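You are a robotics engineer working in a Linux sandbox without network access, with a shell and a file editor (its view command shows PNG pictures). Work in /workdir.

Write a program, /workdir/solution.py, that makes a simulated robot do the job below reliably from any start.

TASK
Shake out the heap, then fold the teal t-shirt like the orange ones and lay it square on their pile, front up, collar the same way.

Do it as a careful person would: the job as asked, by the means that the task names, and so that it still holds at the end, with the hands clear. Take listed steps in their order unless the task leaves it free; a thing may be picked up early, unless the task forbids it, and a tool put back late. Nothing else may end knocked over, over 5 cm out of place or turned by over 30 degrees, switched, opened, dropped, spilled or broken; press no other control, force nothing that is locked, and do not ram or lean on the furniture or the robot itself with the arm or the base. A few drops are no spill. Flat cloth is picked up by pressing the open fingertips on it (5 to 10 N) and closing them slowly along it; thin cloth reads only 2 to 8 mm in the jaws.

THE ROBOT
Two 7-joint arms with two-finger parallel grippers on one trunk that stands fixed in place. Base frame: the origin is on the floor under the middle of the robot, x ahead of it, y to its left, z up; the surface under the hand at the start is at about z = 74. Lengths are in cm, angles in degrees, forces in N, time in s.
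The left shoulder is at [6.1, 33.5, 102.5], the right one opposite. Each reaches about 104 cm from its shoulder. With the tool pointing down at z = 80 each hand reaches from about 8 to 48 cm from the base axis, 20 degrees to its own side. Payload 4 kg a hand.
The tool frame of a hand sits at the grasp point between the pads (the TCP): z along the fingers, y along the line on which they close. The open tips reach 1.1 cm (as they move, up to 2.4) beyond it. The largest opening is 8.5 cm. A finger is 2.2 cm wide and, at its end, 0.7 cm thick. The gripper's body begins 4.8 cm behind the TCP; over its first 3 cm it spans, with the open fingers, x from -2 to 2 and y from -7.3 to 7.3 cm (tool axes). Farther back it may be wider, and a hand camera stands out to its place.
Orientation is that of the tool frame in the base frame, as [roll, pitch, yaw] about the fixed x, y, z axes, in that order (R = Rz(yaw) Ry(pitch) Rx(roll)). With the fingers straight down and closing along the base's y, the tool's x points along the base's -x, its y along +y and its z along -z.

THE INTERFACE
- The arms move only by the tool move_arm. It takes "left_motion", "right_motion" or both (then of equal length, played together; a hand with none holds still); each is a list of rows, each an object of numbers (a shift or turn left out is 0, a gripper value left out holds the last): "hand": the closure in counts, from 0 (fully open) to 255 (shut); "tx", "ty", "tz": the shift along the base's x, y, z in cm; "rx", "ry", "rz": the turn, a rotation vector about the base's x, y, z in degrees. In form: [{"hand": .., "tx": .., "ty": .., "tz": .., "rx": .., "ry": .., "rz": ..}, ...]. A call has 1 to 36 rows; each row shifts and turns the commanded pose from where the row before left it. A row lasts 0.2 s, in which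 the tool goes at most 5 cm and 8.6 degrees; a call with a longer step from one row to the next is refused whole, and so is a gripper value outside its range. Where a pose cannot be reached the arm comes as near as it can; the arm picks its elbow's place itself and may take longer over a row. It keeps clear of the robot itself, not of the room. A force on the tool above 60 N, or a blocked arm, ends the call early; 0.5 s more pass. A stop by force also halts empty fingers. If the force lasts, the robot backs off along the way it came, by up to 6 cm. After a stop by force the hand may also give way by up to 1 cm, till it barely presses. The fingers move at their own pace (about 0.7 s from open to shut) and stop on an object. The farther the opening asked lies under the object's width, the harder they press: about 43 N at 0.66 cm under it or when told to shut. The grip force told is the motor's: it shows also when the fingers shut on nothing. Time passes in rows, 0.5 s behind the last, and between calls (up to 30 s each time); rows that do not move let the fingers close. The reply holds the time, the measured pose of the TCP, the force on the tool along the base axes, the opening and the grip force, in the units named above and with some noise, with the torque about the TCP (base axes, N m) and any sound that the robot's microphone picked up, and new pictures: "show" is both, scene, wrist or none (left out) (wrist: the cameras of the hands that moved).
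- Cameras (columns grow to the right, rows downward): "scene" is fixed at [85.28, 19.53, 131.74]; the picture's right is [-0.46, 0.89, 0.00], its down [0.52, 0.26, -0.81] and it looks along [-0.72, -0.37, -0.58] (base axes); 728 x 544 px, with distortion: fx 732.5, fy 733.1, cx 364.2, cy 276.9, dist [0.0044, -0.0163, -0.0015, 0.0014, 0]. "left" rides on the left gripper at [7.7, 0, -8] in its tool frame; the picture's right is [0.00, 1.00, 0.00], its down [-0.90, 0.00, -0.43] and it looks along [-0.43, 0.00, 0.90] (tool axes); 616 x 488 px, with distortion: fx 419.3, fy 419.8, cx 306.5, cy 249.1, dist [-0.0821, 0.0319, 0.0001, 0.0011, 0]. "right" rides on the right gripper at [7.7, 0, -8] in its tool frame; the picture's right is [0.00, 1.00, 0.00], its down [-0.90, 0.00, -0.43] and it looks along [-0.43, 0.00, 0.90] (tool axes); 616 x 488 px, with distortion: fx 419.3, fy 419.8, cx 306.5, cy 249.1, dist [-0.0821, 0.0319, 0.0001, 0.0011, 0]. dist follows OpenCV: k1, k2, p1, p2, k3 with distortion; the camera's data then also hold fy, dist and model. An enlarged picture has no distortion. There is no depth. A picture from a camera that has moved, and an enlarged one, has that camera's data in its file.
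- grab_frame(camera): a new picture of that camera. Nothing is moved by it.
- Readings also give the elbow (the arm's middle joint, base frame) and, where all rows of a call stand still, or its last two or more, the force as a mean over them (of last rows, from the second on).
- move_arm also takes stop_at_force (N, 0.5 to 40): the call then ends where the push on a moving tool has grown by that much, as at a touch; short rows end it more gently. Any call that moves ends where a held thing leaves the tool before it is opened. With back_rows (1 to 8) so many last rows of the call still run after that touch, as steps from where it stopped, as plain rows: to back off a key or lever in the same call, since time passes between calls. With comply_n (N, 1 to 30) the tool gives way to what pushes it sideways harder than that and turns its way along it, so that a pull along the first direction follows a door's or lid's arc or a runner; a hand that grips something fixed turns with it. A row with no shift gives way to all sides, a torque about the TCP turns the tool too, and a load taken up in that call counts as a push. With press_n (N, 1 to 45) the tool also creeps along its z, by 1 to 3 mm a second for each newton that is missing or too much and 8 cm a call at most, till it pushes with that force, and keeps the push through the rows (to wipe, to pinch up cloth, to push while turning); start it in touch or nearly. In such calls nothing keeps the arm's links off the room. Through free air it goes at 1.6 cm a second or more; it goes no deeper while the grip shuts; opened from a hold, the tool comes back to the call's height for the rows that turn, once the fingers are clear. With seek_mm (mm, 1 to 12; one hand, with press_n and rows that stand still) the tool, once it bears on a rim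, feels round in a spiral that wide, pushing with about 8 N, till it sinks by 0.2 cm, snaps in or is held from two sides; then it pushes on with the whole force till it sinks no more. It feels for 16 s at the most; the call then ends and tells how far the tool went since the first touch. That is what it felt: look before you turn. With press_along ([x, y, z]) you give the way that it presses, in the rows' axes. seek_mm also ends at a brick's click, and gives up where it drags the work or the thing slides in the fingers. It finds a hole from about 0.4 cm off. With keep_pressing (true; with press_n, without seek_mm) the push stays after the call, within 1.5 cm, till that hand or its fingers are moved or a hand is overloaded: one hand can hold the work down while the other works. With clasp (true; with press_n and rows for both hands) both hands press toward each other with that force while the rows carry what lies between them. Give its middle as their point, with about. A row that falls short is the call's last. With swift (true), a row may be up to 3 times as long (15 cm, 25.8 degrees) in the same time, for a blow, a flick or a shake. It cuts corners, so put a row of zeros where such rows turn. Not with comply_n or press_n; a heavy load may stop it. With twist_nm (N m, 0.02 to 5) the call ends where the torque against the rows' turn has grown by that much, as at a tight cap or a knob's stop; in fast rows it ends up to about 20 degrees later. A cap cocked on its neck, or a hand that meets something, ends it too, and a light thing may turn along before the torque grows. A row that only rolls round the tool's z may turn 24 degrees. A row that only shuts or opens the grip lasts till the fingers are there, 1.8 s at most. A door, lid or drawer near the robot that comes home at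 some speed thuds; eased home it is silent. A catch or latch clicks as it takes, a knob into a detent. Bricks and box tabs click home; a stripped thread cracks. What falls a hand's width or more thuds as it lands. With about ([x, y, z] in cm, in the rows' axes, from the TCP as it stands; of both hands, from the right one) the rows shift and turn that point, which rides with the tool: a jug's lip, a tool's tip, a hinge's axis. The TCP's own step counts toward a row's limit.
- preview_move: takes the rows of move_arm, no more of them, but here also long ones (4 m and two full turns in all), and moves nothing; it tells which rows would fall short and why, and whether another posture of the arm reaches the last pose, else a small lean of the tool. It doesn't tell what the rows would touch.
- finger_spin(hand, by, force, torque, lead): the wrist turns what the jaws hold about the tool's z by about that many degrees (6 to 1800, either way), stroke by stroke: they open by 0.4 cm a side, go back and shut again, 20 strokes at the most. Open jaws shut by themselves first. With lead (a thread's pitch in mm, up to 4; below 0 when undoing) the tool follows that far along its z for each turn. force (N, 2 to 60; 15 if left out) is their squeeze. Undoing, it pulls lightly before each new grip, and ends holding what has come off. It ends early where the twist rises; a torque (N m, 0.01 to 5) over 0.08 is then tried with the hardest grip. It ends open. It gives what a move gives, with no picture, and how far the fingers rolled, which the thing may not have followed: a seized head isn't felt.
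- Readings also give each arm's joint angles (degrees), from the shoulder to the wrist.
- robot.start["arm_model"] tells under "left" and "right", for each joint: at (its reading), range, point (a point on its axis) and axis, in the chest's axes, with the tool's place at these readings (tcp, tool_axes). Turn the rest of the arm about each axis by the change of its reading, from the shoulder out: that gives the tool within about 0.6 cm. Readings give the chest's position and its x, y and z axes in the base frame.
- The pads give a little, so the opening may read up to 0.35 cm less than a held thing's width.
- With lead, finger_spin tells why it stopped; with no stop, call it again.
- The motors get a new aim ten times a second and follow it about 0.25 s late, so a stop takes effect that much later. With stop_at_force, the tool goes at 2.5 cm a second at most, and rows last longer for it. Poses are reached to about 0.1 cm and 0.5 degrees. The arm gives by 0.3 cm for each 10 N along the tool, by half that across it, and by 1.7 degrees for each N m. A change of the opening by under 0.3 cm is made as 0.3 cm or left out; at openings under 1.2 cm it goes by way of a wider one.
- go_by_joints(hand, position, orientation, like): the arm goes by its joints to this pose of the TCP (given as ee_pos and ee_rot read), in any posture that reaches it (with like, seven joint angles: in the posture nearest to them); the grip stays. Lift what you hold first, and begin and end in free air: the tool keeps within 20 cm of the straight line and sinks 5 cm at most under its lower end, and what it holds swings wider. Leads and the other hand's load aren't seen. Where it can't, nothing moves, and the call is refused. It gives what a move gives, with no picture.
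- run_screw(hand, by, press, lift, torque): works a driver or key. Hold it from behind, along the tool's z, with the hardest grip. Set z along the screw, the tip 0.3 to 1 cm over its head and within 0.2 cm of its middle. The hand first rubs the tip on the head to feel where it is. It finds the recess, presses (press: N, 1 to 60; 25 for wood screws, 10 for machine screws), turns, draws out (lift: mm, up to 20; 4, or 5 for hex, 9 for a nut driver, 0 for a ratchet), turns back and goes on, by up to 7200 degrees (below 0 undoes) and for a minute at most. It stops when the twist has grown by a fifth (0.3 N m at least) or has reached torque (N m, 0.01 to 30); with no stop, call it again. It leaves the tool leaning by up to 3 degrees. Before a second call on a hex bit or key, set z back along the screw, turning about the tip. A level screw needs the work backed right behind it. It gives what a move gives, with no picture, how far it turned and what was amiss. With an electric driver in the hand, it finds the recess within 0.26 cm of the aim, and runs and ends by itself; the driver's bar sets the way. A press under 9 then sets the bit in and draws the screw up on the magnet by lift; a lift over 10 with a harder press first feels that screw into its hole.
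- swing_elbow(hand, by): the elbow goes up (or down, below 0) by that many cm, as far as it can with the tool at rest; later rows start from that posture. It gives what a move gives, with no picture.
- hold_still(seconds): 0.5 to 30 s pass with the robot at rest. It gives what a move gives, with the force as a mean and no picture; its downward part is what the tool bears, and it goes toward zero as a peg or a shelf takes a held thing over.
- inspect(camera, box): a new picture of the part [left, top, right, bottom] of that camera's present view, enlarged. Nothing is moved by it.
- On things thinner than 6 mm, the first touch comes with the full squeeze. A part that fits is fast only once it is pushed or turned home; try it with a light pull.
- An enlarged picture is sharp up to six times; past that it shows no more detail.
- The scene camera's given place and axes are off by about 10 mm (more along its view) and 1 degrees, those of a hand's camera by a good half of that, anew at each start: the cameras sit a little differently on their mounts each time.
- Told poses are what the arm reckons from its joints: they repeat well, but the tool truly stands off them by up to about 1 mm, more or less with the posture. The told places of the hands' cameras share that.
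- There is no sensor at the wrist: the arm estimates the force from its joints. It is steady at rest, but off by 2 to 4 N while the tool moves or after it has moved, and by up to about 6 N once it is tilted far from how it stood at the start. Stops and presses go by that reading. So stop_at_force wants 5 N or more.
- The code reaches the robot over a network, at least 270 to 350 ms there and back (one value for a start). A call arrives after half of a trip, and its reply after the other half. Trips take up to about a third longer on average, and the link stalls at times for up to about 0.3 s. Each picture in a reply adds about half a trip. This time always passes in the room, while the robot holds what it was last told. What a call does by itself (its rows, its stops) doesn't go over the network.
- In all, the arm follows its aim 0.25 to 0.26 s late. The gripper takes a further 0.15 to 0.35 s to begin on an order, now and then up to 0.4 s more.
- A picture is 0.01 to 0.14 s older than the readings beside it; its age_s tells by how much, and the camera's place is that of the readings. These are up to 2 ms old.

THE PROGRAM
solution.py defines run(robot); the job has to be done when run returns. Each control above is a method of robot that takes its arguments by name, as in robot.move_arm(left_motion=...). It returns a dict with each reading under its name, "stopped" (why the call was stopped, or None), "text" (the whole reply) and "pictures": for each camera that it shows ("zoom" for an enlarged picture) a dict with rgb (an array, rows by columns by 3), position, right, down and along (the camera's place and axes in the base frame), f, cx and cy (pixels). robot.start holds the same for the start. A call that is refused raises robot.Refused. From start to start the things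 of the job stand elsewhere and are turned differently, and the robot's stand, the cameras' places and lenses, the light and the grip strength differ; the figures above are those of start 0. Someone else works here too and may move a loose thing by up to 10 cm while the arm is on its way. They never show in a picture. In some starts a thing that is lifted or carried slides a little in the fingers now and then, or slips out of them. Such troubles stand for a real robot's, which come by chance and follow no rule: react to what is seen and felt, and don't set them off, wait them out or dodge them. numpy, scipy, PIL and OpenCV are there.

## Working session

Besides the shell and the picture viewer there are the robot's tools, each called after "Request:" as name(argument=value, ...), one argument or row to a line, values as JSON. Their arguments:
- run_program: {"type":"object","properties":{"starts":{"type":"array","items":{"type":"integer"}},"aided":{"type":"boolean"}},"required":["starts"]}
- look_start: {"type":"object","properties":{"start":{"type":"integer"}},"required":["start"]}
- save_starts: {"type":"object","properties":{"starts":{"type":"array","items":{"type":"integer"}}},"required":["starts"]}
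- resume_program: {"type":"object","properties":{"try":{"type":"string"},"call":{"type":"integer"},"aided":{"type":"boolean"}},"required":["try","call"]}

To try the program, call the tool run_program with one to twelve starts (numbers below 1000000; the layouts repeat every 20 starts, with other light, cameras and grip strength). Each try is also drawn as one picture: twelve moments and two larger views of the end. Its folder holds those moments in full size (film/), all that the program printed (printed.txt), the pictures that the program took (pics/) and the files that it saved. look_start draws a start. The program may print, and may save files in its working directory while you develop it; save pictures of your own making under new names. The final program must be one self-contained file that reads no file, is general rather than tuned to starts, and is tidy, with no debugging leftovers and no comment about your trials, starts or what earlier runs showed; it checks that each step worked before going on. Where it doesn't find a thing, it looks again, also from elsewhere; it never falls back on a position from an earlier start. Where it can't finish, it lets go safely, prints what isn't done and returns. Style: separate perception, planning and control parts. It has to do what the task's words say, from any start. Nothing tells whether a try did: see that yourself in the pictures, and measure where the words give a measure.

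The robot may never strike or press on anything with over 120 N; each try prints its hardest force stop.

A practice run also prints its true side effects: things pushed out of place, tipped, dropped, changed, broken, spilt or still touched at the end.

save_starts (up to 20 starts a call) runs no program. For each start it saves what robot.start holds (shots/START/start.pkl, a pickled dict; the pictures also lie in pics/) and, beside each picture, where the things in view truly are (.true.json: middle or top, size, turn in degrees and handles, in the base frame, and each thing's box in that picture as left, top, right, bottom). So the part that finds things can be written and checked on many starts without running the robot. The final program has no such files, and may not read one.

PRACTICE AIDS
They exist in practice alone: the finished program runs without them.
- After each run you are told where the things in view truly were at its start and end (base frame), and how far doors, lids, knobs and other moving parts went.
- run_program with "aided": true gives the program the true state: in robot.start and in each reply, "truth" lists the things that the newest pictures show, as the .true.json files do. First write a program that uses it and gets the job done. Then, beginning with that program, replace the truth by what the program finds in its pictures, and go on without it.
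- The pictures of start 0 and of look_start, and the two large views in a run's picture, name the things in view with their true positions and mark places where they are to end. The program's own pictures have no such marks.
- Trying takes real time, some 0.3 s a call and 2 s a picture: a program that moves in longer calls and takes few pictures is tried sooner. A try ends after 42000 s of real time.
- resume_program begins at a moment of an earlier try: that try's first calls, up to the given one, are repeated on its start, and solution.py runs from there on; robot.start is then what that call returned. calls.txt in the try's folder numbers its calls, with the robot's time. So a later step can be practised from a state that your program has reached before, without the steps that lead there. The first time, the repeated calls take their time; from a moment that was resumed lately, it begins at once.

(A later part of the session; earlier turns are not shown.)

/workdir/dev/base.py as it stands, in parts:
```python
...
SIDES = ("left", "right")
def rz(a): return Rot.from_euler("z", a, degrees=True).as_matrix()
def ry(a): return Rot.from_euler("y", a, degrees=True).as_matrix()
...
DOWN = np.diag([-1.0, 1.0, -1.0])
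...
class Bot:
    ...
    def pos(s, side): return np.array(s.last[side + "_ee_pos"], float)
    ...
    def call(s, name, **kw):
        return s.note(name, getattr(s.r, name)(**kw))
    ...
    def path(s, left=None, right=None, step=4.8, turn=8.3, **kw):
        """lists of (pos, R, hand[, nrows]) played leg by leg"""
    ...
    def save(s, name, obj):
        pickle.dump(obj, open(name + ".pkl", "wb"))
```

View /workdir/runs/002_start3/film.png

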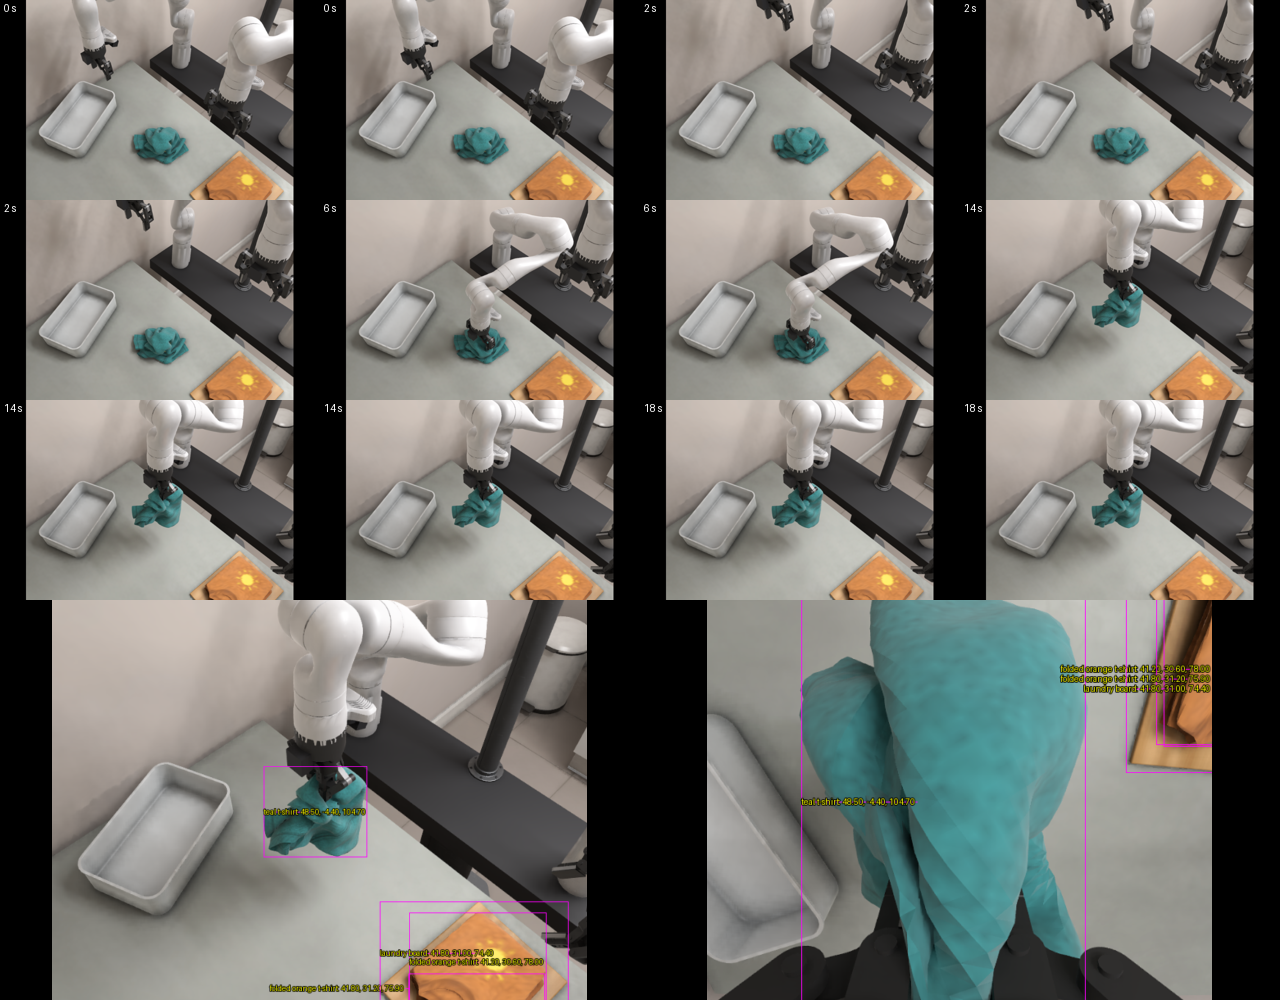

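```bash
cd /workdir; which gcc g++ cc clang tcc rustc go as ld make node; python3 -m pip list 2>/dev/null; ls $(python3 -c "import site; print(site.getsitepackages()[0])"); lscpu | head -20; df -h /workdir | tail -1
```

```text
OpenGL
PIL
__pycache__
absl
absl_py-2.2.2.dist-info
etils
etils-1.12.0.dist-info
fsspec
fsspec-2024.12.0.dist-info
glfw
glfw-2.10.0.dist-info
importlib_resources
importlib_resources-6.4.4.dist-info
mujoco
mujoco-3.10.0.dist-info
mujoco.libs
numpy
numpy-2.3.5.dist-info
numpy.libs
pillow-12.3.0.dist-info
pillow.libs
pyopengl-3.1.10.dist-info
scipy
scipy-1.16.1.dist-info
scipy.libs
typing_extensions-4.15.0.dist-info
typing_extensions.py
zipp
zipp-3.21.0.dist-info
/dev/vda        252G  1.5G   80G   2% /which: no gcc in (/usr/local/sbin:/usr/local/bin:/usr/sbin:/usr/bin:/sbin:/bin)
which: no g++ in (/usr/local/sbin:/usr/local/bin:/usr/sbin:/usr/bin:/sbin:/bin)
which: no cc in (/usr/local/sbin:/usr/local/bin:/usr/sbin:/usr/bin:/sbin:/bin)
which: no clang in (/usr/local/sbin:/usr/local/bin:/usr/sbin:/usr/bin:/sbin:/bin)
which: no tcc in (/usr/local/sbin:/usr/local/bin:/usr/sbin:/usr/bin:/sbin:/bin)
which: no rustc in (/usr/local/sbin:/usr/local/bin:/usr/sbin:/usr/bin:/sbin:/bin)
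which: no go in (/usr/local/sbin:/usr/local/bin:/usr/sbin:/usr/bin:/sbin:/bin)
which: no as in (/usr/local/sbin:/usr/local/bin:/usr/sbin:/usr/bin:/sbin:/bin)
which: no ld in (/usr/local/sbin:/usr/local/bin:/usr/sbin:/usr/bin:/sbin:/bin)
which: no make in (/usr/local/sbin:/usr/local/bin:/usr/sbin:/usr/bin:/sbin:/bin)
which: no node in (/usr/local/sbin:/usr/local/bin:/usr/sbin:/usr/bin:/sbin:/bin)
bash: lscpu: command not found
```

```bash
cd /workdir; python3 - <<'E'
import cv2, numpy as np
ims=[cv2.imread(f'runs/002_start3/pics/{n}.png') for n in ('001_right','001_left','002_right','004_left')]
cv2.imwrite('dev/v.png',np.vstack([np.hstack(ims[:2]),np.hstack(ims[2:])]))
E
```

```text
(no output)
```

View /workdir/dev/v.png

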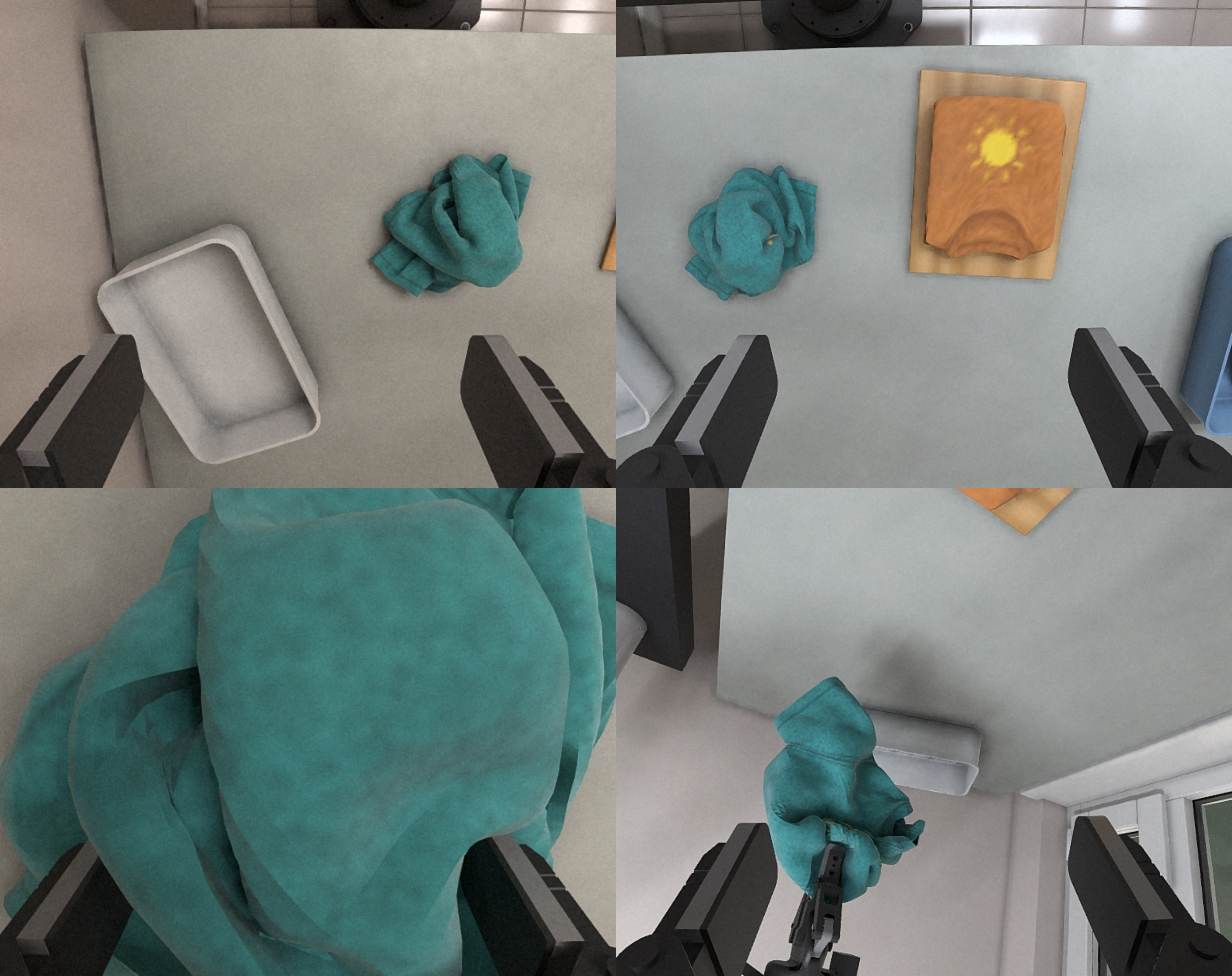

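```bash
cd /workdir; cat > dev/vis.py <<'E'
TABLE = 74.0
RES = 0.2; X0, X1, Y0, Y1 = 10, 110, -65, 75
def ori(az, tilt=0, spin=0): return rz(az) @ ry(-tilt) @ rz(180 + spin) @ DOWN
def project(pic, P):
    d = np.asarray(P, float) - pic["position"]
    z = d @ pic["along"]; ok = z > 1; z = np.where(ok, z, 1)
    x = d @ pic["right"] / z; y = d @ pic["down"] / z
    k1, k2, p1, p2, k3 = pic.get("dist", np.zeros(5))
    r2 = x * x + y * y; g = 1 + r2 * (k1 + r2 * (k2 + r2 * k3))
    u = pic["f"] * (x * g + 2 * p1 * x * y + p2 * (r2 + 2 * x * x)) + pic["cx"]
    v = pic.get("fy", pic["f"]) * (y * g + p1 * (r2 + 2 * y * y) + 2 * p2 * x * y) + pic["cy"]
    return np.where(ok & (r2 < 1.5), u, -99), v
GX, GY = np.meshgrid(np.arange(X0, X1, RES), np.arange(Y0, Y1, RES), indexing="ij")
def topview(pic, img=None, z=TABLE):
    u, v = project(pic, np.dstack([GX, GY, np.full_like(GX, z)]))
    return cv2.remap(pic["rgb"] if img is None else img, u.astype(np.float32), v.astype(np.float32), cv2.INTER_LINEAR)
def teal(rgb):
    f = cv2.GaussianBlur(rgb, (0, 0), 0.8).astype(np.float32) + 4
    s = f.max(2) / f.min(2)
    grey = f[(s < 1.35) & (f[..., 1] > 70)]
    if len(grey) > 2000: m = np.median(grey, 0); f = f / m * m.mean()
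    r, g, b = f.transpose(2, 0, 1)
    return ((g > 1.3 * r) & (b < 1.2 * g) & (b > 0.75 * g) & (g > 22)).astype(np.uint8) * 255
def biggest(mask):
    n, lab, st, _ = cv2.connectedComponentsWithStats((mask > 127).astype(np.uint8))
    return lab == 1 + np.argmax(st[1:, 4]) if n > 1 else lab > 0
def pts_of(mask): return np.c_[GX[mask], GY[mask]]
E
cat > dev/e2.py <<'E'
SG = {"left": 1, "right": -1}
def azim(side, p): return np.degrees(np.arctan2(p[1] - 33 * SG[side], p[0] - 6))
def wrap(a, h=180): return (a + h) % (2 * h) - h
def grip_ori(side, p, ang):
    az = azim(side, p)
    return ori(az + wrap(ang - 90 - az, 90))
def look_pose(side): return (np.array([48, 18 * SG[side], 125.]), ori(0, 25), 0)
def pinch(b, side, p, ang, nclose, hand0=110, force=7):
    R = grip_ori(side, p, ang)
    b.path(**{side: [([p[0], p[1], 90], R, hand0), ([p[0], p[1], 77.0], R, hand0)]})
    rows = [{"hand": hand0}] + [{"hand": int(h)} for h in np.linspace(hand0, 255, nclose + 1)[1:]] + [{}]
    r = b.rows(**{side: rows}, press_n=force, show="wrist")
    print(r["text"])
    return r[side + "_gripper_width"]
def hang(b, side, other):
    p = b.pos(side); top = np.array([52, 0, 146.]); az = azim(side, top)
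    o = np.array([50, 42 * SG[other], 122.])
    b.path(**{side: [([p[0], p[1], p[2] + 14], None, None), (top, ori(az, 70), None)],
              other: [(None, None, 0), (o, ori(-80 * SG[other], 100), 0)]}, show="both")
    sh = [{"tz": -14}, {"tz": 14}] * 3
    r = b.rows(**{side: sh + [{}], other: [{}] * 7}, swift=True, show="both")
    print(r["text"])
    return top
def trail(b, side, other, start, end):
    lp = look_pose(other)
    e = np.r_[end, 92.]
    r = b.path(**{side: [(np.r_[start, 128.], ori(azim(side, start), 45), None), (e, ori(azim(side, end), 10), None)],
                  other: [(None, None, 0), lp]}, step=4, show="both")
    pic = r["pictures"][other]; b.save(f"trail{b.n}", r["pictures"])
    P = pts_of(biggest(topview(pic, teal(pic["rgb"]), TABLE + 1)))
    d = P - end; tip = P[np.argmax(np.linalg.norm(d, axis=1))]
    near = P[np.linalg.norm(P - tip, axis=1) < 5].mean(0); u = (near - tip) / np.linalg.norm(near - tip)
    print("tip", tip, u)
    return tip + 2.0 * u, np.degrees(np.arctan2(u[1], u[0]))
def run(robot):
    b = Bot(robot); start = int(os.getcwd().split("start")[-1])
    A = {s: Arm(robot.start, s) for s in SIDES}
    for s in SIDES:
        p, R, _ = look_pose(s); q0 = np.array([10, 10, -10, 60, 10, 80, 0.])
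        q, e = A[s].ik(p, R, q0, pref=q0); print(q.round(), e)
        b.call("go_by_joints", hand=s, position=p.tolist(), orientation=Rot.from_matrix(R).as_euler("xyz", degrees=True).tolist(), like=q.tolist())
    r = b.rows(left=[{}], right=[{}], show="both"); pics = r["pictures"]; b.save("survey", pics)
    m = np.minimum(*[topview(pics[s], teal(pics[s]["rgb"]), TABLE + 1) for s in SIDES])
    P = pts_of(biggest(m)); c = P.mean(0)
    tip = P[np.argmax(np.linalg.norm(P - c, axis=1))]; u = (c - tip) / np.linalg.norm(c - tip)
    g = tip + 2 * u; ang = np.degrees(np.arctan2(u[1], u[0])); print("heap", c, tip)
    b.path(left=[([40, 40, 120], ori(0, 25), 0)])
    if pinch(b, "right", g, ang + (90 if start != 2 else 0), 8 if start == 0 else 4) < 0.05: return
    hang(b, "right", "left")
    g, ang = trail(b, "right", "left", np.array([58, 6.]), np.array([33, -25.]))
    if pinch(b, "left", g, ang + 90, 8 if start == 0 else 4) < 0.05: return
    b.rows(right=[{"hand": 0}, {}, {}, {"tz": 4}])
    hang(b, "left", "right")
E
cat dev/base.py dev/kin.py dev/vis.py dev/e2.py > solution.py; python3 - <<'E'
exec(open('/workdir/solution.py').read())
import json
def load(f):
    p={k:(np.array(v) if isinstance(v,list) else v) for k,v in json.load(open(f+'.json')).items()}; p['rgb']=cv2.imread(f+'.png')[:,:,::-1].copy(); return p
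ps=[load(f'/workdir/runs/002_start3/pics/001_{s}') for s in SIDES]
t=time.time()
m=np.minimum(*[topview(p,teal(p['rgb']),75) for p in ps]); print(time.time()-t)
o=[topview(p) for p in ps]
for a in o: 
    cs,_=cv2.findContours(biggest(m).astype(np.uint8),0,1); cv2.drawContours(a,cs,-1,(255,0,0),1)
cv2.imwrite('/workdir/dev/v.png',np.hstack(o)[:,:,::-1])
st=pickle.load(open('/workdir/shots/3/start.pkl','rb'))
for s in SIDES:
    a=Arm(st,s); q0=np.array([10, 10, -10, 60, 10, 80, 0.]); p,R,_=look_pose(s); q,e=a.ik(p,R,q0,pref=q0); print(q.round(),e)
    q,e=a.ik(np.array([50,42*SG[s],122.]),ori(-80*SG[s],100),q); print(q.round(),e, a.fk(q)[2].round())
    q,e=a.ik(np.array([52,0,146.]),ori(azim(s,[52,0]),70),q0); print(q.round(),e)
E
```

```text
0.16759133338928223
[ 15.   4. -13.  71.  12.  84. -27.] 0.0005923728550361719
[-56.  44. -20.  79. -71. 115. 120.] 0.0027406029390613213 [[  6.  33.  90.]
 [  6.  33. 102.]
 [ 13.  46. 118.]
 [ 22.  58. 133.]
 [ 37.  67. 122.]
 [ 45.  72. 117.]
 [ 48.  56. 120.]]
[ 16.  -2. -18.  69.  -2.  43.   2.] 0.004077964066413487
[ 15.   4. -13.  71.  12.  84. -27.] 0.0005927989247613685
[-56.  44. -20.  79. -71. 115. 120.] 0.00283929266505202 [[  6. -33.  90.]
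 [  6. -33. 102.]
 [ 13. -46. 118.]
 [ 22. -58. 133.]
 [ 37. -67. 122.]
 [ 45. -72. 117.]
 [ 48. -56. 120.]]
[ 16.  -2. -18.  69.  -2.  43.   2.] 0.004114903191845585
```

View /workdir/dev/v.png

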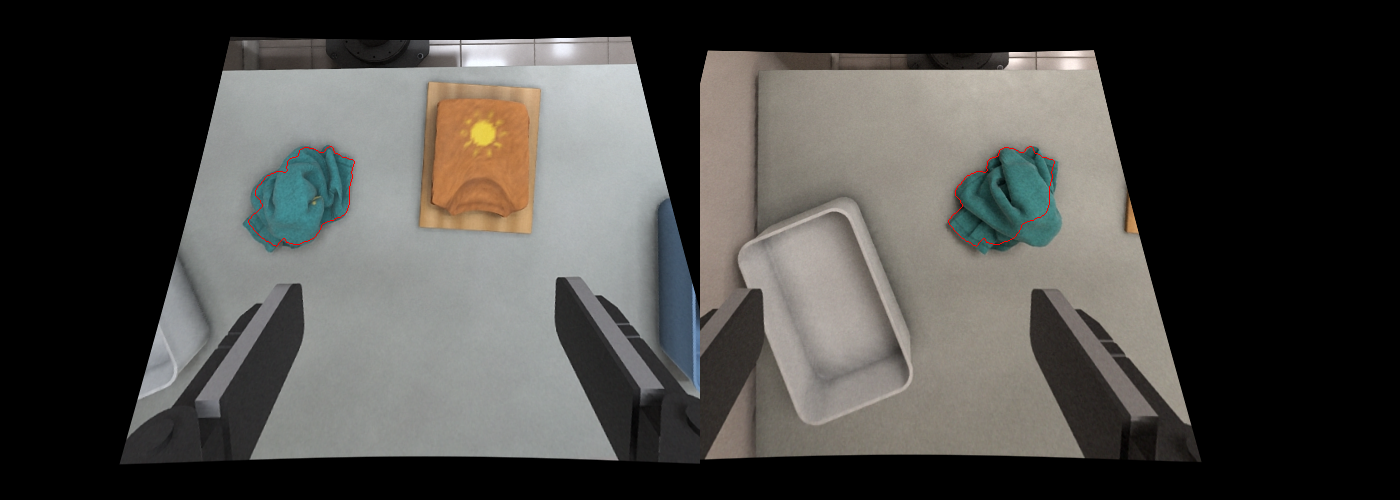

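```bash
cd /workdir; python3 - <<'E'
s=open('dev/e2.py').read()
s=s.replace("""    o = np.array([50, 42 * SG[other], 122.])
""","""    o = (np.array([50, 42, 122.]), ori(-75, 100), 0) if other == "left" else (np.array([42, -30, 122.]), ori(0, 25), 0)
""").replace("(o, ori(-80 * SG[other], 100), 0)","o").replace("start == 0","start == 3").replace("start != 2","start != 4")
open('dev/e2.py','w').write(s)
E
cat dev/base.py dev/kin.py dev/vis.py dev/e2.py > solution.py; python3 -m py_compile solution.py
```

```text
(no output)
```

Request:
run_program(
  starts=[3,4,6],
  aided=true,
)

```text
start 3: the program ran to its end; ended at 75 s after 14 calls; force stops 0; side effects: small tee is still touched; picture: runs/003_start3/film.png
truly, at the start (base frame, cm): teal t-shirt middle [48.8, -4.1, 77.2], its own corners (two of the hem, then the upper outer ends) [[40.9, -4.5, 74.1], [48.1, -3.7, 74.1], [53.7, -13.9, 74.1], [43.3, 3.6, 74.1]], the middle of its top edge [57.2, -6.3, 74.5], 21% lying open; laundry tub middle [66.2, -37.6, 78.2], turned -68.0 degrees; folded orange t-shirt middle [41.2, 30.6, 78.0], turned -93.0 degrees; folded orange t-shirt middle [41.8, 31.2, 75.9], turned -96.0 degrees; laundry board middle [41.8, 31.0, 74.4], turned -95.0 degrees
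truly, at the end (base frame, cm): teal t-shirt middle [52.5, -0.7, 116.4], its own corners (two of the hem, then the upper outer ends) [[53.5, -1.5, 145.1], [60.0, -5.2, 118.3], [45.6, 0.4, 95.9], [57.2, 1.7, 110.2]], the middle of its top edge [53.1, -2.0, 99.8], 10% lying open
, 96.07] [180.0, -9.7, 16.3] F [0.8, 0.4, 0.0] w 8.51 0.0 [36.9, -4.8, 19.2, 129.2, 2.5, 45.6, -3.0]
     truth {'name': 'teal t-shirt', 'centre': [39.9, -13.8, 75.9], 'corners': [[28.4, -24.6, 75.8], [40.4, -30.9, 74.2], [55.1, 3.4, 75.0], [55.1, 3.4, 75.0]], 'top_z': 79.8, 'own_corners': [[54.6, 2.9, 74.4], [38.7, -5.7, 74.6], [39.4, -29.7, 74.7], [45.2, -3.1, 74.1]], 'lies_open': 0.3, 'neck': [38.2, -26.0, 74.2]}
#13 move_arm real=718 t=69.5 stop=None
     left [51.94, -0.23, 145.54] [-179.9, -69.9, -36.0] F [-0.6, -2.9, 0.0] w 0.53 5.2 [-67.8, -16.3, -70.1, 69.0, -49.2, 52.7, 30.8]
     right [41.96, -29.97, 121.91] [-180.0, -25.0, 0.2] F [0.6, 1.6, -0.8] w 8.51 0.2 [35.0, -12.2, 20.0, 90.0, 10.4, 77.2, -14.4]
     truth {'name': 'teal t-shirt', 'centre': [52.5, -0.9, 116.6], 'corners': [[42.1, -1.8, 98.2], [53.9, -8.4, 107.8], [61.3, -4.2, 118.6], [54.6, 5.2, 113.3]], 'top_z': 146.0, 'own_corners': [[53.5, -1.6, 145.1], [61.3, -4.2, 118.6], [43.6, -2.6, 97.2], [58.3, 0.5, 110.9]], 'lies_open': 0.11, 'neck': [52.4, -1.7, 100.0]}
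#14 move_arm real=762 t=74.2 stop=None
     left [51.92, -0.17, 145.55] [-179.7, -69.8, -36.2] F [-0.6, -3.7, -1.0] w 0.53 5.4 [-67.6, -16.2, -70.0, 68.9, -48.9, 52.7, 30.7]
     right [41.96, -29.97, 121.91] [-180.0, -25.0, 0.2] F [0.9, 0.4, -0.1] w 8.51 0.0 [35.0, -12.2, 20.0, 90.0, 10.4, 77.2, -14.4]
     truth {'name': 'teal t-shirt', 'centre': [52.2, -0.6, 116.4], 'corners': [[43.7, 0.8, 96.5], [50.6, -6.6, 104.9], [59.9, -5.1, 118.3], [54.5, 5.6, 113.1]], 'top_z': 146.0, 'own_corners': [[53.5, -1.5, 145.1], [59.9, -5.1, 118.3], [45.2, 0.4, 96.0], [56.9, 1.8, 110.2]], 'lies_open': 0.1, 'neck': [52.6, -1.8, 99.8]}
time: 74.2
left_ee_pos: [51.92, -0.17, 145.55]
left_ee_rot: [-179.7, -69.8, -36.2]
left_contact_force: [-0.6, -3.7, -1.0]
left_torque: [0.18, -0.04, 0.31]
left_gripper_width: 0.53
left_grasp_force: 5.4
left_joint angles: [-67.6, -16.2, -70.0, 68.9, -48.9, 52.7, 30.7]
left_elbow: [0.39, 21.99, 142.72]
right_ee_pos: [41.96, -29.97, 121.91]
right_ee_rot: [-180.0, -25.0, 0.2]
right_contact_force: [0.9, 0.4, -0.1]
right_torque: [-0.05, 0.13, 0.19]
right_gripper_width: 8.51
right_grasp_force: 0.0
right_joint angles: [35.0, -12.2, 20.0, 90.0, 10.4, 77.2, -14.4]
right_elbow: [-0.81, -38.5, 143.7]
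left joints allow a turn about the tool's z of: [170.0, -210.0]
right joints allow a turn about the tool's z of: [170.0, -240.0]
chest position: [0.0, 0.01, 102.48]
chest axes: [[1.0, 0.0, 0.0], [0.0, 1.0, 0.0], [0.0, 0.0, 1.0]]

start 4: the program ran to its end; ended at 70 s after 14 calls; force stops 0; side effects: small tee is still touched; picture: runs/003_start4/film.png
truly, at the start (base frame, cm): teal t-shirt middle [48.5, -1.3, 77.4], its own corners (two of the hem, then the upper outer ends) [[47.8, -5.7, 74.1], [45.8, -0.7, 74.2], [47.5, 10.3, 74.1], [54.3, -5.2, 74.1]], the middle of its top edge [48.6, 1.6, 79.7], 18% lying open; folded orange t-shirt middle [45.9, 36.0, 78.0], turned -115.0 degrees; folded orange t-shirt middle [46.7, 36.3, 75.9], turned -117.0 degrees; laundry board middle [46.6, 36.2, 74.4], turned -116.0 degrees; laundry tub middle [65.4, -33.8, 78.2], turned -100.0 degrees
truly, at the end (base frame, cm): teal t-shirt middle [51.5, 0.6, 128.3], its own corners (two of the hem, then the upper outer ends) [[58.5, -2.4, 137.5], [53.8, -2.0, 116.5], [46.5, 0.8, 103.8], [54.3, -1.6, 143.5]], the middle of its top edge [54.9, 4.6, 122.1], 10% lying open
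 -85.4]
     right [32.87, -25.0, 96.08] [180.0, -10.1, 16.4] F [0.7, 0.4, -2.3] w 8.47 0.2 [9.6, -4.2, -6.1, 128.9, -0.9, 45.3, 1.2]
     truth {'name': 'teal t-shirt', 'centre': [42.6, -13.3, 75.6], 'corners': [[28.4, -23.1, 75.5], [35.2, -29.8, 75.2], [55.2, -6.2, 75.5], [49.4, -0.9, 75.1]], 'top_z': 79.9, 'own_corners': [[48.8, -3.0, 74.5], [48.1, -5.5, 79.2], [34.0, -22.5, 76.8], [52.1, -3.8, 74.0]], 'lies_open': 0.29, 'neck': [34.0, -16.5, 74.2]}
#13 move_arm real=718 t=64.8 stop=None
     left [51.9, 0.1, 145.73] [-179.2, -70.3, -36.0] F [-0.1, 1.7, 1.1] w 0.72 33.1 [38.6, -2.6, 2.5, 71.0, 1.5, 41.3, -1.1]
     right [42.05, -29.91, 121.9] [-179.7, -24.5, 0.1] F [-0.3, 0.1, -2.8] w 8.47 0.1 [4.1, -10.1, -2.0, 88.8, 1.9, 76.9, -6.0]
     truth {'name': 'teal t-shirt', 'centre': [51.7, 0.6, 128.5], 'corners': [[47.2, 5.4, 110.8], [49.7, -4.4, 125.6], [59.4, -2.1, 138.3], [56.5, 7.6, 120.1]], 'top_z': 147.4, 'own_corners': [[59.4, -2.1, 138.3], [53.9, -2.1, 116.8], [46.7, 1.2, 104.3], [54.2, -1.7, 143.6]], 'lies_open': 0.1, 'neck': [55.0, 4.7, 122.3]}
#14 move_arm real=791 t=69.6 stop=None
     left [51.92, 0.15, 145.63] [-179.3, -70.3, -35.8] F [1.2, 1.6, 1.0] w 0.72 33.0 [34.5, -2.6, -1.1, 71.0, 0.6, 41.3, -0.5]
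     right [42.04, -29.9, 121.88] [-179.7, -24.5, 0.1] F [1.2, -0.5, -2.0] w 8.47 0.1 [4.1, -10.2, -2.1, 88.9, 1.9, 76.9, -6.0]
     truth {'name': 'teal t-shirt', 'centre': [51.6, 0.4, 128.3], 'corners': [[46.1, -2.5, 105.8], [58.6, -2.5, 137.6], [56.4, 7.3, 119.8], [49.0, 8.1, 117.2]], 'top_z': 147.3, 'own_corners': [[58.6, -2.5, 137.6], [53.8, -2.4, 116.6], [47.1, 0.4, 103.7], [54.2, -1.6, 143.5]], 'lies_open': 0.1, 'neck': [55.1, 4.3, 122.2]}
time: 69.6
left_ee_pos: [51.92, 0.15, 145.63]
left_ee_rot: [-179.3, -70.3, -35.8]
left_contact_force: [1.2, 1.6, 1.0]
left_torque: [0.03, 0.25, -0.4]
left_gripper_width: 0.72
left_grasp_force: 33.0
left_joint angles: [34.5, -2.6, -1.1, 71.0, 0.6, 41.3, -0.5]
left_elbow: [4.71, 34.5, 144.5]
right_ee_pos: [42.04, -29.9, 121.88]
right_ee_rot: [-179.7, -24.5, 0.1]
right_contact_force: [1.2, -0.5, -2.0]
right_torque: [0.12, -0.13, 0.21]
right_gripper_width: 8.47
right_grasp_force: 0.1
right_joint angles: [4.1, -10.2, -2.1, 88.9, 1.9, 76.9, -6.0]
right_elbow: [-1.4, -34.1, 143.9]
left joints allow a turn about the tool's z of: [180.0, -170.0]
right joints allow a turn about the tool's z of: [180.0, -190.0]
chest position: [0.01, 0.01, 102.49]
chest axes: [[1.0, 0.0, 0.0], [0.0, 1.0, 0.0], [0.0, 0.0, 1.0]]

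start 6: the program ran to its end; ended at 66 s after 14 calls; force stops 0; side effects: small tee is still touched; picture: runs/003_start6/film.png
truly, at the start (base frame, cm): teal t-shirt middle [43.5, -8.7, 77.4], its own corners (two of the hem, then the upper outer ends) [[44.2, -4.3, 74.1], [46.2, -9.3, 74.2], [44.4, -20.3, 74.1], [37.7, -4.7, 74.1]], the middle of its top edge [43.4, -11.6, 79.7], 19% lying open; laundry tub middle [57.0, -45.3, 78.2], turned -80.0 degrees; folded orange t-shirt middle [35.9, 25.8, 78.0], turned -92.0 degrees; folded orange t-shirt middle [36.5, 26.4, 75.9], turned -95.0 degrees; laundry board middle [36.4, 26.3, 74.4], turned -94.0 degrees
truly, at the end (base frame, cm): teal t-shirt middle [52.7, -0.5, 125.4], its own corners (two of the hem, then the upper outer ends) [[57.2, -0.1, 139.6], [60.3, -4.7, 115.9], [46.4, -0.2, 99.7], [54.7, -2.2, 145.5]], the middle of its top edge [54.2, -5.8, 121.4], 10% lying open
 -24.93, 96.06] [179.9, -10.2, 16.6] F [-0.4, 0.8, -0.5] w 8.53 0.0 [-10.0, -4.1, -24.4, 128.4, -2.8, 45.2, 3.9]
     truth {'name': 'teal t-shirt', 'centre': [43.9, -13.6, 75.6], 'corners': [[29.3, -28.5, 76.1], [35.5, -30.4, 75.8], [56.3, 0.4, 75.0], [44.4, 0.9, 74.6]], 'top_z': 80.0, 'own_corners': [[51.9, -3.9, 74.1], [42.1, -7.1, 74.2], [30.1, -25.9, 74.1], [55.6, -0.9, 74.1]], 'lies_open': 0.32, 'neck': [45.8, -22.6, 74.2]}
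#13 move_arm real=609 t=59.7 stop=None
     left [51.93, 0.13, 145.54] [-179.3, -69.6, -35.7] F [0.7, -0.3, 1.4] w 0.6 10.8 [36.6, -2.3, 0.5, 70.2, 1.7, 42.6, -1.3]
     right [42.07, -30.04, 122.03] [-179.5, -24.8, -0.1] F [0.2, -2.6, -2.3] w 8.53 0.0 [-17.7, -10.6, -17.7, 88.4, -3.6, 76.8, -0.3]
     truth {'name': 'teal t-shirt', 'centre': [52.7, -0.5, 125.6], 'corners': [[44.3, 0.7, 102.7], [53.1, -7.6, 116.2], [60.8, -3.0, 116.2], [55.0, 5.0, 129.9]], 'top_z': 147.4, 'own_corners': [[57.1, 0.0, 140.0], [60.3, -5.4, 116.1], [46.6, -0.1, 100.0], [54.7, -2.2, 145.5]], 'lies_open': 0.11, 'neck': [53.9, -5.8, 121.5]}
#14 move_arm real=688 t=65.1 stop=None
     left [51.96, 0.15, 145.53] [-179.4, -69.8, -35.6] F [0.1, 0.4, 2.1] w 0.6 10.3 [32.8, -2.3, -2.9, 70.4, 1.0, 42.1, -0.9]
     right [42.09, -29.93, 121.99] [-179.6, -24.9, 0.0] F [0.4, -1.3, 0.0] w 8.53 0.1 [-17.7, -10.6, -17.9, 88.5, -3.4, 76.7, -0.6]
     truth {'name': 'teal t-shirt', 'centre': [52.6, -0.4, 125.4], 'corners': [[43.9, 0.7, 102.6], [51.8, -6.3, 117.4], [59.8, -6.1, 123.6], [56.2, 4.7, 129.6]], 'top_z': 147.4, 'own_corners': [[57.2, -0.1, 139.6], [60.1, -4.6, 115.8], [46.1, -0.1, 99.8], [54.7, -2.2, 145.5]], 'lies_open': 0.1, 'neck': [54.1, -5.7, 121.3]}
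time: 65.1
left_ee_pos: [51.96, 0.15, 145.53]
left_ee_rot: [-179.4, -69.8, -35.6]
left_contact_force: [0.1, 0.4, 2.1]
left_torque: [-0.22, 0.55, 0.23]
left_gripper_width: 0.6
left_grasp_force: 10.3
left_joint angles: [32.8, -2.3, -2.9, 70.4, 1.0, 42.1, -0.9]
left_elbow: [4.89, 34.42, 144.49]
right_ee_pos: [42.09, -29.93, 121.99]
right_ee_rot: [-179.6, -24.9, 0.0]
right_contact_force: [0.4, -1.3, 0.0]
right_torque: [0.19, 0.31, 0.07]
right_gripper_width: 8.53
right_grasp_force: 0.1
right_joint angles: [-17.7, -10.6, -17.9, 88.5, -3.4, 76.7, -0.6]
right_elbow: [-1.72, -31.1, 143.8]
left joints allow a turn about the tool's z of: [170.0, -170.0]
right joints allow a turn about the tool's z of: [230.0, -180.0]
chest position: [-0.01, -0.01, 102.49]
chest axes: [[1.0, 0.0, 0.0], [0.0, 1.0, 0.0], [0.0, 0.0, 1.0]]
```

```bash
cd /workdir; grep -A3 '^#' runs/003_start3/printed.txt | grep -v '^--' | sed -e "s/'corners'.*'top_z'/top/" -e "s/{'name': 'teal t-shirt', //" | cut -c1-210; grep -iE 'press|tip|heap' runs/003_start*/printed.txt | cut -c1-250; ls -la --time-style=full-iso runs/003_start*/calls.txt
```

```text
#1 go_by_joints real=7 t=9.4 stop=None
     left [48.04, 18.01, 125.03] [-179.7, -25.0, -0.4] F [-0.4, -1.3, -1.5] w 8.51 0.0 [9.2, 4.0, -20.1, 70.4, 13.4, 83.8, -27.5]
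     right [52.76, -33.89, 101.24] [-180.0, 0.1, 180.0] F [-0.2, 0.8, 0.2] w 8.51 0.0 [31.5, 28.8, 52.3, 84.7, -23.0, 77.7, -157.7]
     truth 'centre': [48.8, -4.1, 77.2], top: 85.1, 'own_corners': [[40.9, -4.5, 74.1], [48.1, -3.7, 74.1], [53.7, -13.9, 74.1], [43.3, 3.6, 74.1]], 'lies_open': 0.21, 'neck': [57.2, -6.3, 74.5]}
#2 go_by_joints real=13 t=17.0 stop=None
     left [48.04, 18.0, 125.01] [-179.7, -25.0, -0.4] F [-0.4, -0.9, 0.0] w 8.51 0.1 [9.3, 4.0, -20.1, 70.4, 13.4, 83.8, -27.5]
     right [47.95, -18.01, 125.05] [179.9, -25.1, 0.0] F [1.3, 1.9, -0.6] w 8.51 0.2 [21.3, 3.3, -6.5, 70.9, 11.9, 83.4, -26.8]
     truth 'centre': [48.8, -4.1, 77.2], top: 85.1, 'own_corners': [[40.9, -4.5, 74.1], [48.1, -3.7, 74.1], [53.7, -13.9, 74.1], [43.3, 3.6, 74.1]], 'lies_open': 0.21, 'neck': [57.2, -6.3, 74.5]}
#3 move_arm real=15 t=18.0 stop=None
     left [48.05, 18.0, 125.01] [-179.7, -25.0, -0.4] F [-0.4, -0.9, 0.0] w 8.51 0.0 [9.3, 4.0, -20.1, 70.4, 13.4, 83.8, -27.5]
     right [47.99, -18.02, 125.01] [179.9, -25.1, 0.0] F [1.2, 2.0, -1.0] w 8.51 0.1 [21.3, 3.3, -6.5, 70.9, 11.9, 83.4, -26.8]
     truth 'centre': [48.8, -4.1, 77.2], top: 85.1, 'own_corners': [[40.9, -4.5, 74.1], [48.1, -3.7, 74.1], [53.7, -13.9, 74.1], [43.3, 3.6, 74.1]], 'lies_open': 0.21, 'neck': [57.2, -6.3, 74.5]}
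#4 move_arm real=17 t=20.6 stop=None
     left [39.88, 40.02, 119.98] [179.7, -25.4, 0.2] F [-0.2, -1.4, 0.1] w 8.51 0.0 [-6.7, -13.3, 8.9, 95.0, -5.1, 73.7, 16.0]
     right [47.99, -17.99, 125.0] [180.0, -25.1, 0.0] F [1.1, 1.5, -0.8] w 8.51 0.1 [21.3, 3.3, -6.5, 70.9, 11.9, 83.4, -26.8]
     truth 'centre': [48.8, -4.1, 77.2], top: 85.1, 'own_corners': [[40.9, -4.5, 74.1], [48.1, -3.7, 74.1], [53.7, -13.9, 74.1], [43.3, 3.6, 74.1]], 'lies_open': 0.21, 'neck': [57.2, -6.3, 74.5]}
#5 move_arm real=25 t=23.8 stop=None
     left [39.96, 40.0, 119.98] [179.5, -24.9, 0.4] F [-0.5, -1.0, 0.2] w 8.51 0.1 [-6.6, -12.9, 8.8, 94.5, -5.1, 74.3, 15.7]
     right [53.56, -12.56, 77.03] [179.8, 0.3, -62.5] F [1.6, 0.9, 0.2] w 4.84 0.0 [20.6, 47.1, -3.8, 90.7, 3.8, 42.6, -88.6]
     truth 'centre': [48.8, -4.1, 77.1], top: 85.1, 'own_corners': [[40.9, -4.5, 74.1], [48.1, -3.7, 74.1], [53.7, -13.9, 74.1], [43.3, 3.6, 74.1]], 'lies_open': 0.2, 'neck': [57.2, -6.3, 74.5]}
#6 move_arm real=208 t=33.4 stop=None
     left [39.94, 40.0, 119.99] [179.5, -24.9, 0.4] F [-0.4, -1.0, 0.2] w 8.51 0.1 [-6.6, -12.9, 8.8, 94.5, -5.1, 74.3, 15.7]
     right [53.75, -12.45, 76.63] [-179.4, 0.2, -62.3] F [2.2, 0.9, 6.9] w 0.59 7.7 [20.7, 47.3, -3.7, 91.3, 3.7, 41.0, -88.3]
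     truth 'centre': [48.8, -4.3, 77.0], top: 85.0, 'own_corners': [[40.9, -4.5, 74.1], [48.1, -3.9, 74.1], [54.1, -13.4, 75.5], [43.3, 3.6, 74.1]], 'lies_open': 0.2, 'neck': [57.3, -6.4, 74.5]}
#7 move_arm real=278 t=38.1 stop=None
     left [50.06, 42.0, 121.93] [0.2, -79.9, 104.8] F [-2.5, -5.6, -1.0] w 8.51 0.0 [-51.8, 40.6, -8.4, 85.0, -76.2, 117.5, 124.4]
     right [51.85, -0.19, 145.66] [179.1, -69.9, 35.6] F [-0.7, 0.7, -2.0] w 0.59 7.7 [49.5, -2.9, 12.1, 70.9, 4.3, 42.1, -3.3]
     truth 'centre': [51.8, 1.0, 120.2], top: 147.7, 'own_corners': [[57.0, 8.7, 100.4], [49.7, 8.3, 114.6], [53.0, 0.5, 146.2], [48.2, -1.0, 100.0]], 'lies_open': 0.11, 'neck': [57.3, -7.1, 123.1]}
#8 move_arm real=341 t=43.0 stop=None
     left [50.03, 41.96, 121.93] [1.1, -79.9, 104.1] F [-2.3, -6.5, -1.4] w 8.51 0.0 [-51.8, 40.4, -8.2, 85.3, -76.3, 117.4, 124.5]
     right [51.74, -0.14, 145.6] [179.8, -70.3, 35.3] F [-3.3, 2.4, -1.6] w 0.48 28.6 [50.0, -3.2, 12.6, 71.6, 3.5, 41.3, -2.7]
     truth 'centre': [51.8, 0.8, 120.0], top: 147.6, 'own_corners': [[55.6, 8.0, 99.3], [51.2, 7.1, 114.1], [52.9, 0.6, 146.2], [48.0, -1.3, 99.7]], 'lies_open': 0.1, 'neck': [57.8, -6.1, 122.9]}
#9 move_arm real=413 t=48.5 stop=None
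     left [47.92, 18.04, 125.05] [-179.8, -25.2, -0.1] F [0.4, -0.2, -0.8] w 8.51 0.1 [-93.9, -25.3, -75.2, 69.7, -30.3, 89.6, 7.6]
     right [32.93, -24.95, 91.99] [179.9, -9.6, 16.4] F [1.1, 1.3, -1.1] w 0.48 28.9 [36.7, 0.3, 20.5, 134.3, -0.1, 35.9, 0.3]
     truth 'centre': [39.4, -13.4, 78.2], top: 92.0, 'own_corners': [[54.9, 2.9, 74.2], [38.7, -5.7, 74.6], [34.1, -24.7, 91.1], [45.2, -3.1, 74.1]], 'lies_open': 0.29, 'neck': [38.2, -26.0, 74.2]}
#10 move_arm real=466 t=52.5 stop=None
     left [54.32, 2.73, 77.0] [179.9, 0.4, 32.3] F [-1.4, 0.4, -0.5] w 4.84 0.0 [-119.4, -71.0, -108.8, 77.1, -66.9, 77.4, -21.6]
     right [32.95, -24.93, 92.01] [179.9, -9.6, 16.5] F [1.1, 0.3, -1.2] w 0.48 28.2 [36.7, 0.2, 20.5, 134.3, -0.1, 35.9, 0.3]
     truth 'centre': [39.4, -13.4, 78.2], top: 92.1, 'own_corners': [[54.9, 2.9, 74.2], [38.7, -5.7, 74.6], [34.1, -24.7, 91.1], [45.2, -3.1, 74.1]], 'lies_open': 0.29, 'neck': [38.2, -26.0, 74.2]}
#11 move_arm real=623 t=61.7 stop=None
     left [54.36, 2.84, 76.44] [-180.0, -0.1, 32.5] F [-2.6, 2.1, 8.3] w 0.55 5.7 [-119.2, -71.6, -108.8, 77.5, -67.4, 76.6, -21.6]
     right [32.94, -24.92, 92.01] [179.9, -9.6, 16.5] F [1.0, 0.3, -1.0] w 0.48 28.8 [36.7, 0.2, 20.5, 134.3, -0.1, 35.9, 0.3]
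     truth 'centre': [39.4, -13.4, 78.2], top: 92.1, 'own_corners': [[54.6, 2.9, 74.4], [38.7, -5.7, 74.6], [34.1, -24.7, 91.1], [45.2, -3.1, 74.1]], 'lies_open': 0.28, 'neck': [38.2, -26.0, 74.2]}
#12 move_arm real=662 t=64.9 stop=None
     left [54.36, 2.83, 76.44] [-180.0, -0.1, 32.5] F [-2.1, 1.9, 6.7] w 0.55 5.3 [-119.2, -71.6, -108.8, 77.5, -67.3, 76.6, -21.6]
     right [32.96, -24.98, 96.07] [180.0, -9.7, 16.3] F [0.8, 0.4, 0.0] w 8.51 0.0 [36.9, -4.8, 19.2, 129.2, 2.5, 45.6, -3.0]
     truth 'centre': [39.9, -13.8, 75.9], top: 79.8, 'own_corners': [[54.6, 2.9, 74.4], [38.7, -5.7, 74.6], [39.4, -29.7, 74.7], [45.2, -3.1, 74.1]], 'lies_open': 0.3, 'neck': [38.2, -26.0, 74.2]}
#13 move_arm real=718 t=69.5 stop=None
     left [51.94, -0.23, 145.54] [-179.9, -69.9, -36.0] F [-0.6, -2.9, 0.0] w 0.53 5.2 [-67.8, -16.3, -70.1, 69.0, -49.2, 52.7, 30.8]
     right [41.96, -29.97, 121.91] [-180.0, -25.0, 0.2] F [0.6, 1.6, -0.8] w 8.51 0.2 [35.0, -12.2, 20.0, 90.0, 10.4, 77.2, -14.4]
     truth 'centre': [52.5, -0.9, 116.6], top: 146.0, 'own_corners': [[53.5, -1.6, 145.1], [61.3, -4.2, 118.6], [43.6, -2.6, 97.2], [58.3, 0.5, 110.9]], 'lies_open': 0.11, 'neck': [52.4, -1.7, 100.0]}
#14 move_arm real=762 t=74.2 stop=None
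     left [51.92, -0.17, 145.55] [-179.7, -69.8, -36.2] F [-0.6, -3.7, -1.0] w 0.53 5.4 [-67.6, -16.2, -70.0, 68.9, -48.9, 52.7, 30.7]
     right [41.96, -29.97, 121.91] [-180.0, -25.0, 0.2] F [0.9, 0.4, -0.1] w 8.51 0.0 [35.0, -12.2, 20.0, 90.0, 10.4, 77.2, -14.4]
     truth 'centre': [52.2, -0.6, 116.4], top: 146.0, 'own_corners': [[53.5, -1.5, 145.1], [59.9, -5.1, 118.3], [45.2, 0.4, 96.0], [56.9, 1.8, 110.2]], 'lies_open': 0.1, 'neck': [52.6, -1.8, 99.8]}
runs/003_start3/printed.txt:heap [48.90922345 -3.86437401] [ 54.4 -14.4]
runs/003_start3/printed.txt:tip [56.   3.8] [-0.8445137  -0.53553396]
runs/003_start4/printed.txt:heap [47.74202335 -1.09150454] [47.  10.2]
runs/003_start4/printed.txt:tip [54.  -1.4] [-0.67898197 -0.73415495]
runs/003_start6/printed.txt:heap [43.91984212 -8.90351633] [ 43.4 -20.2]
runs/003_start6/printed.txt:tip [55.4  0.2] [-0.76008105 -0.64982828]
-rw-r--r-- 1 agent agent 264 1970-01-01 00:00:00.000000000 +0000 runs/003_start3/calls.txt
-rw-r--r-- 1 agent agent 264 1970-01-01 00:00:00.000000000 +0000 runs/003_start4/calls.txt
-rw-r--r-- 1 agent agent 264 1970-01-01 00:00:00.000000000 +0000 runs/003_start6/calls.txt
```

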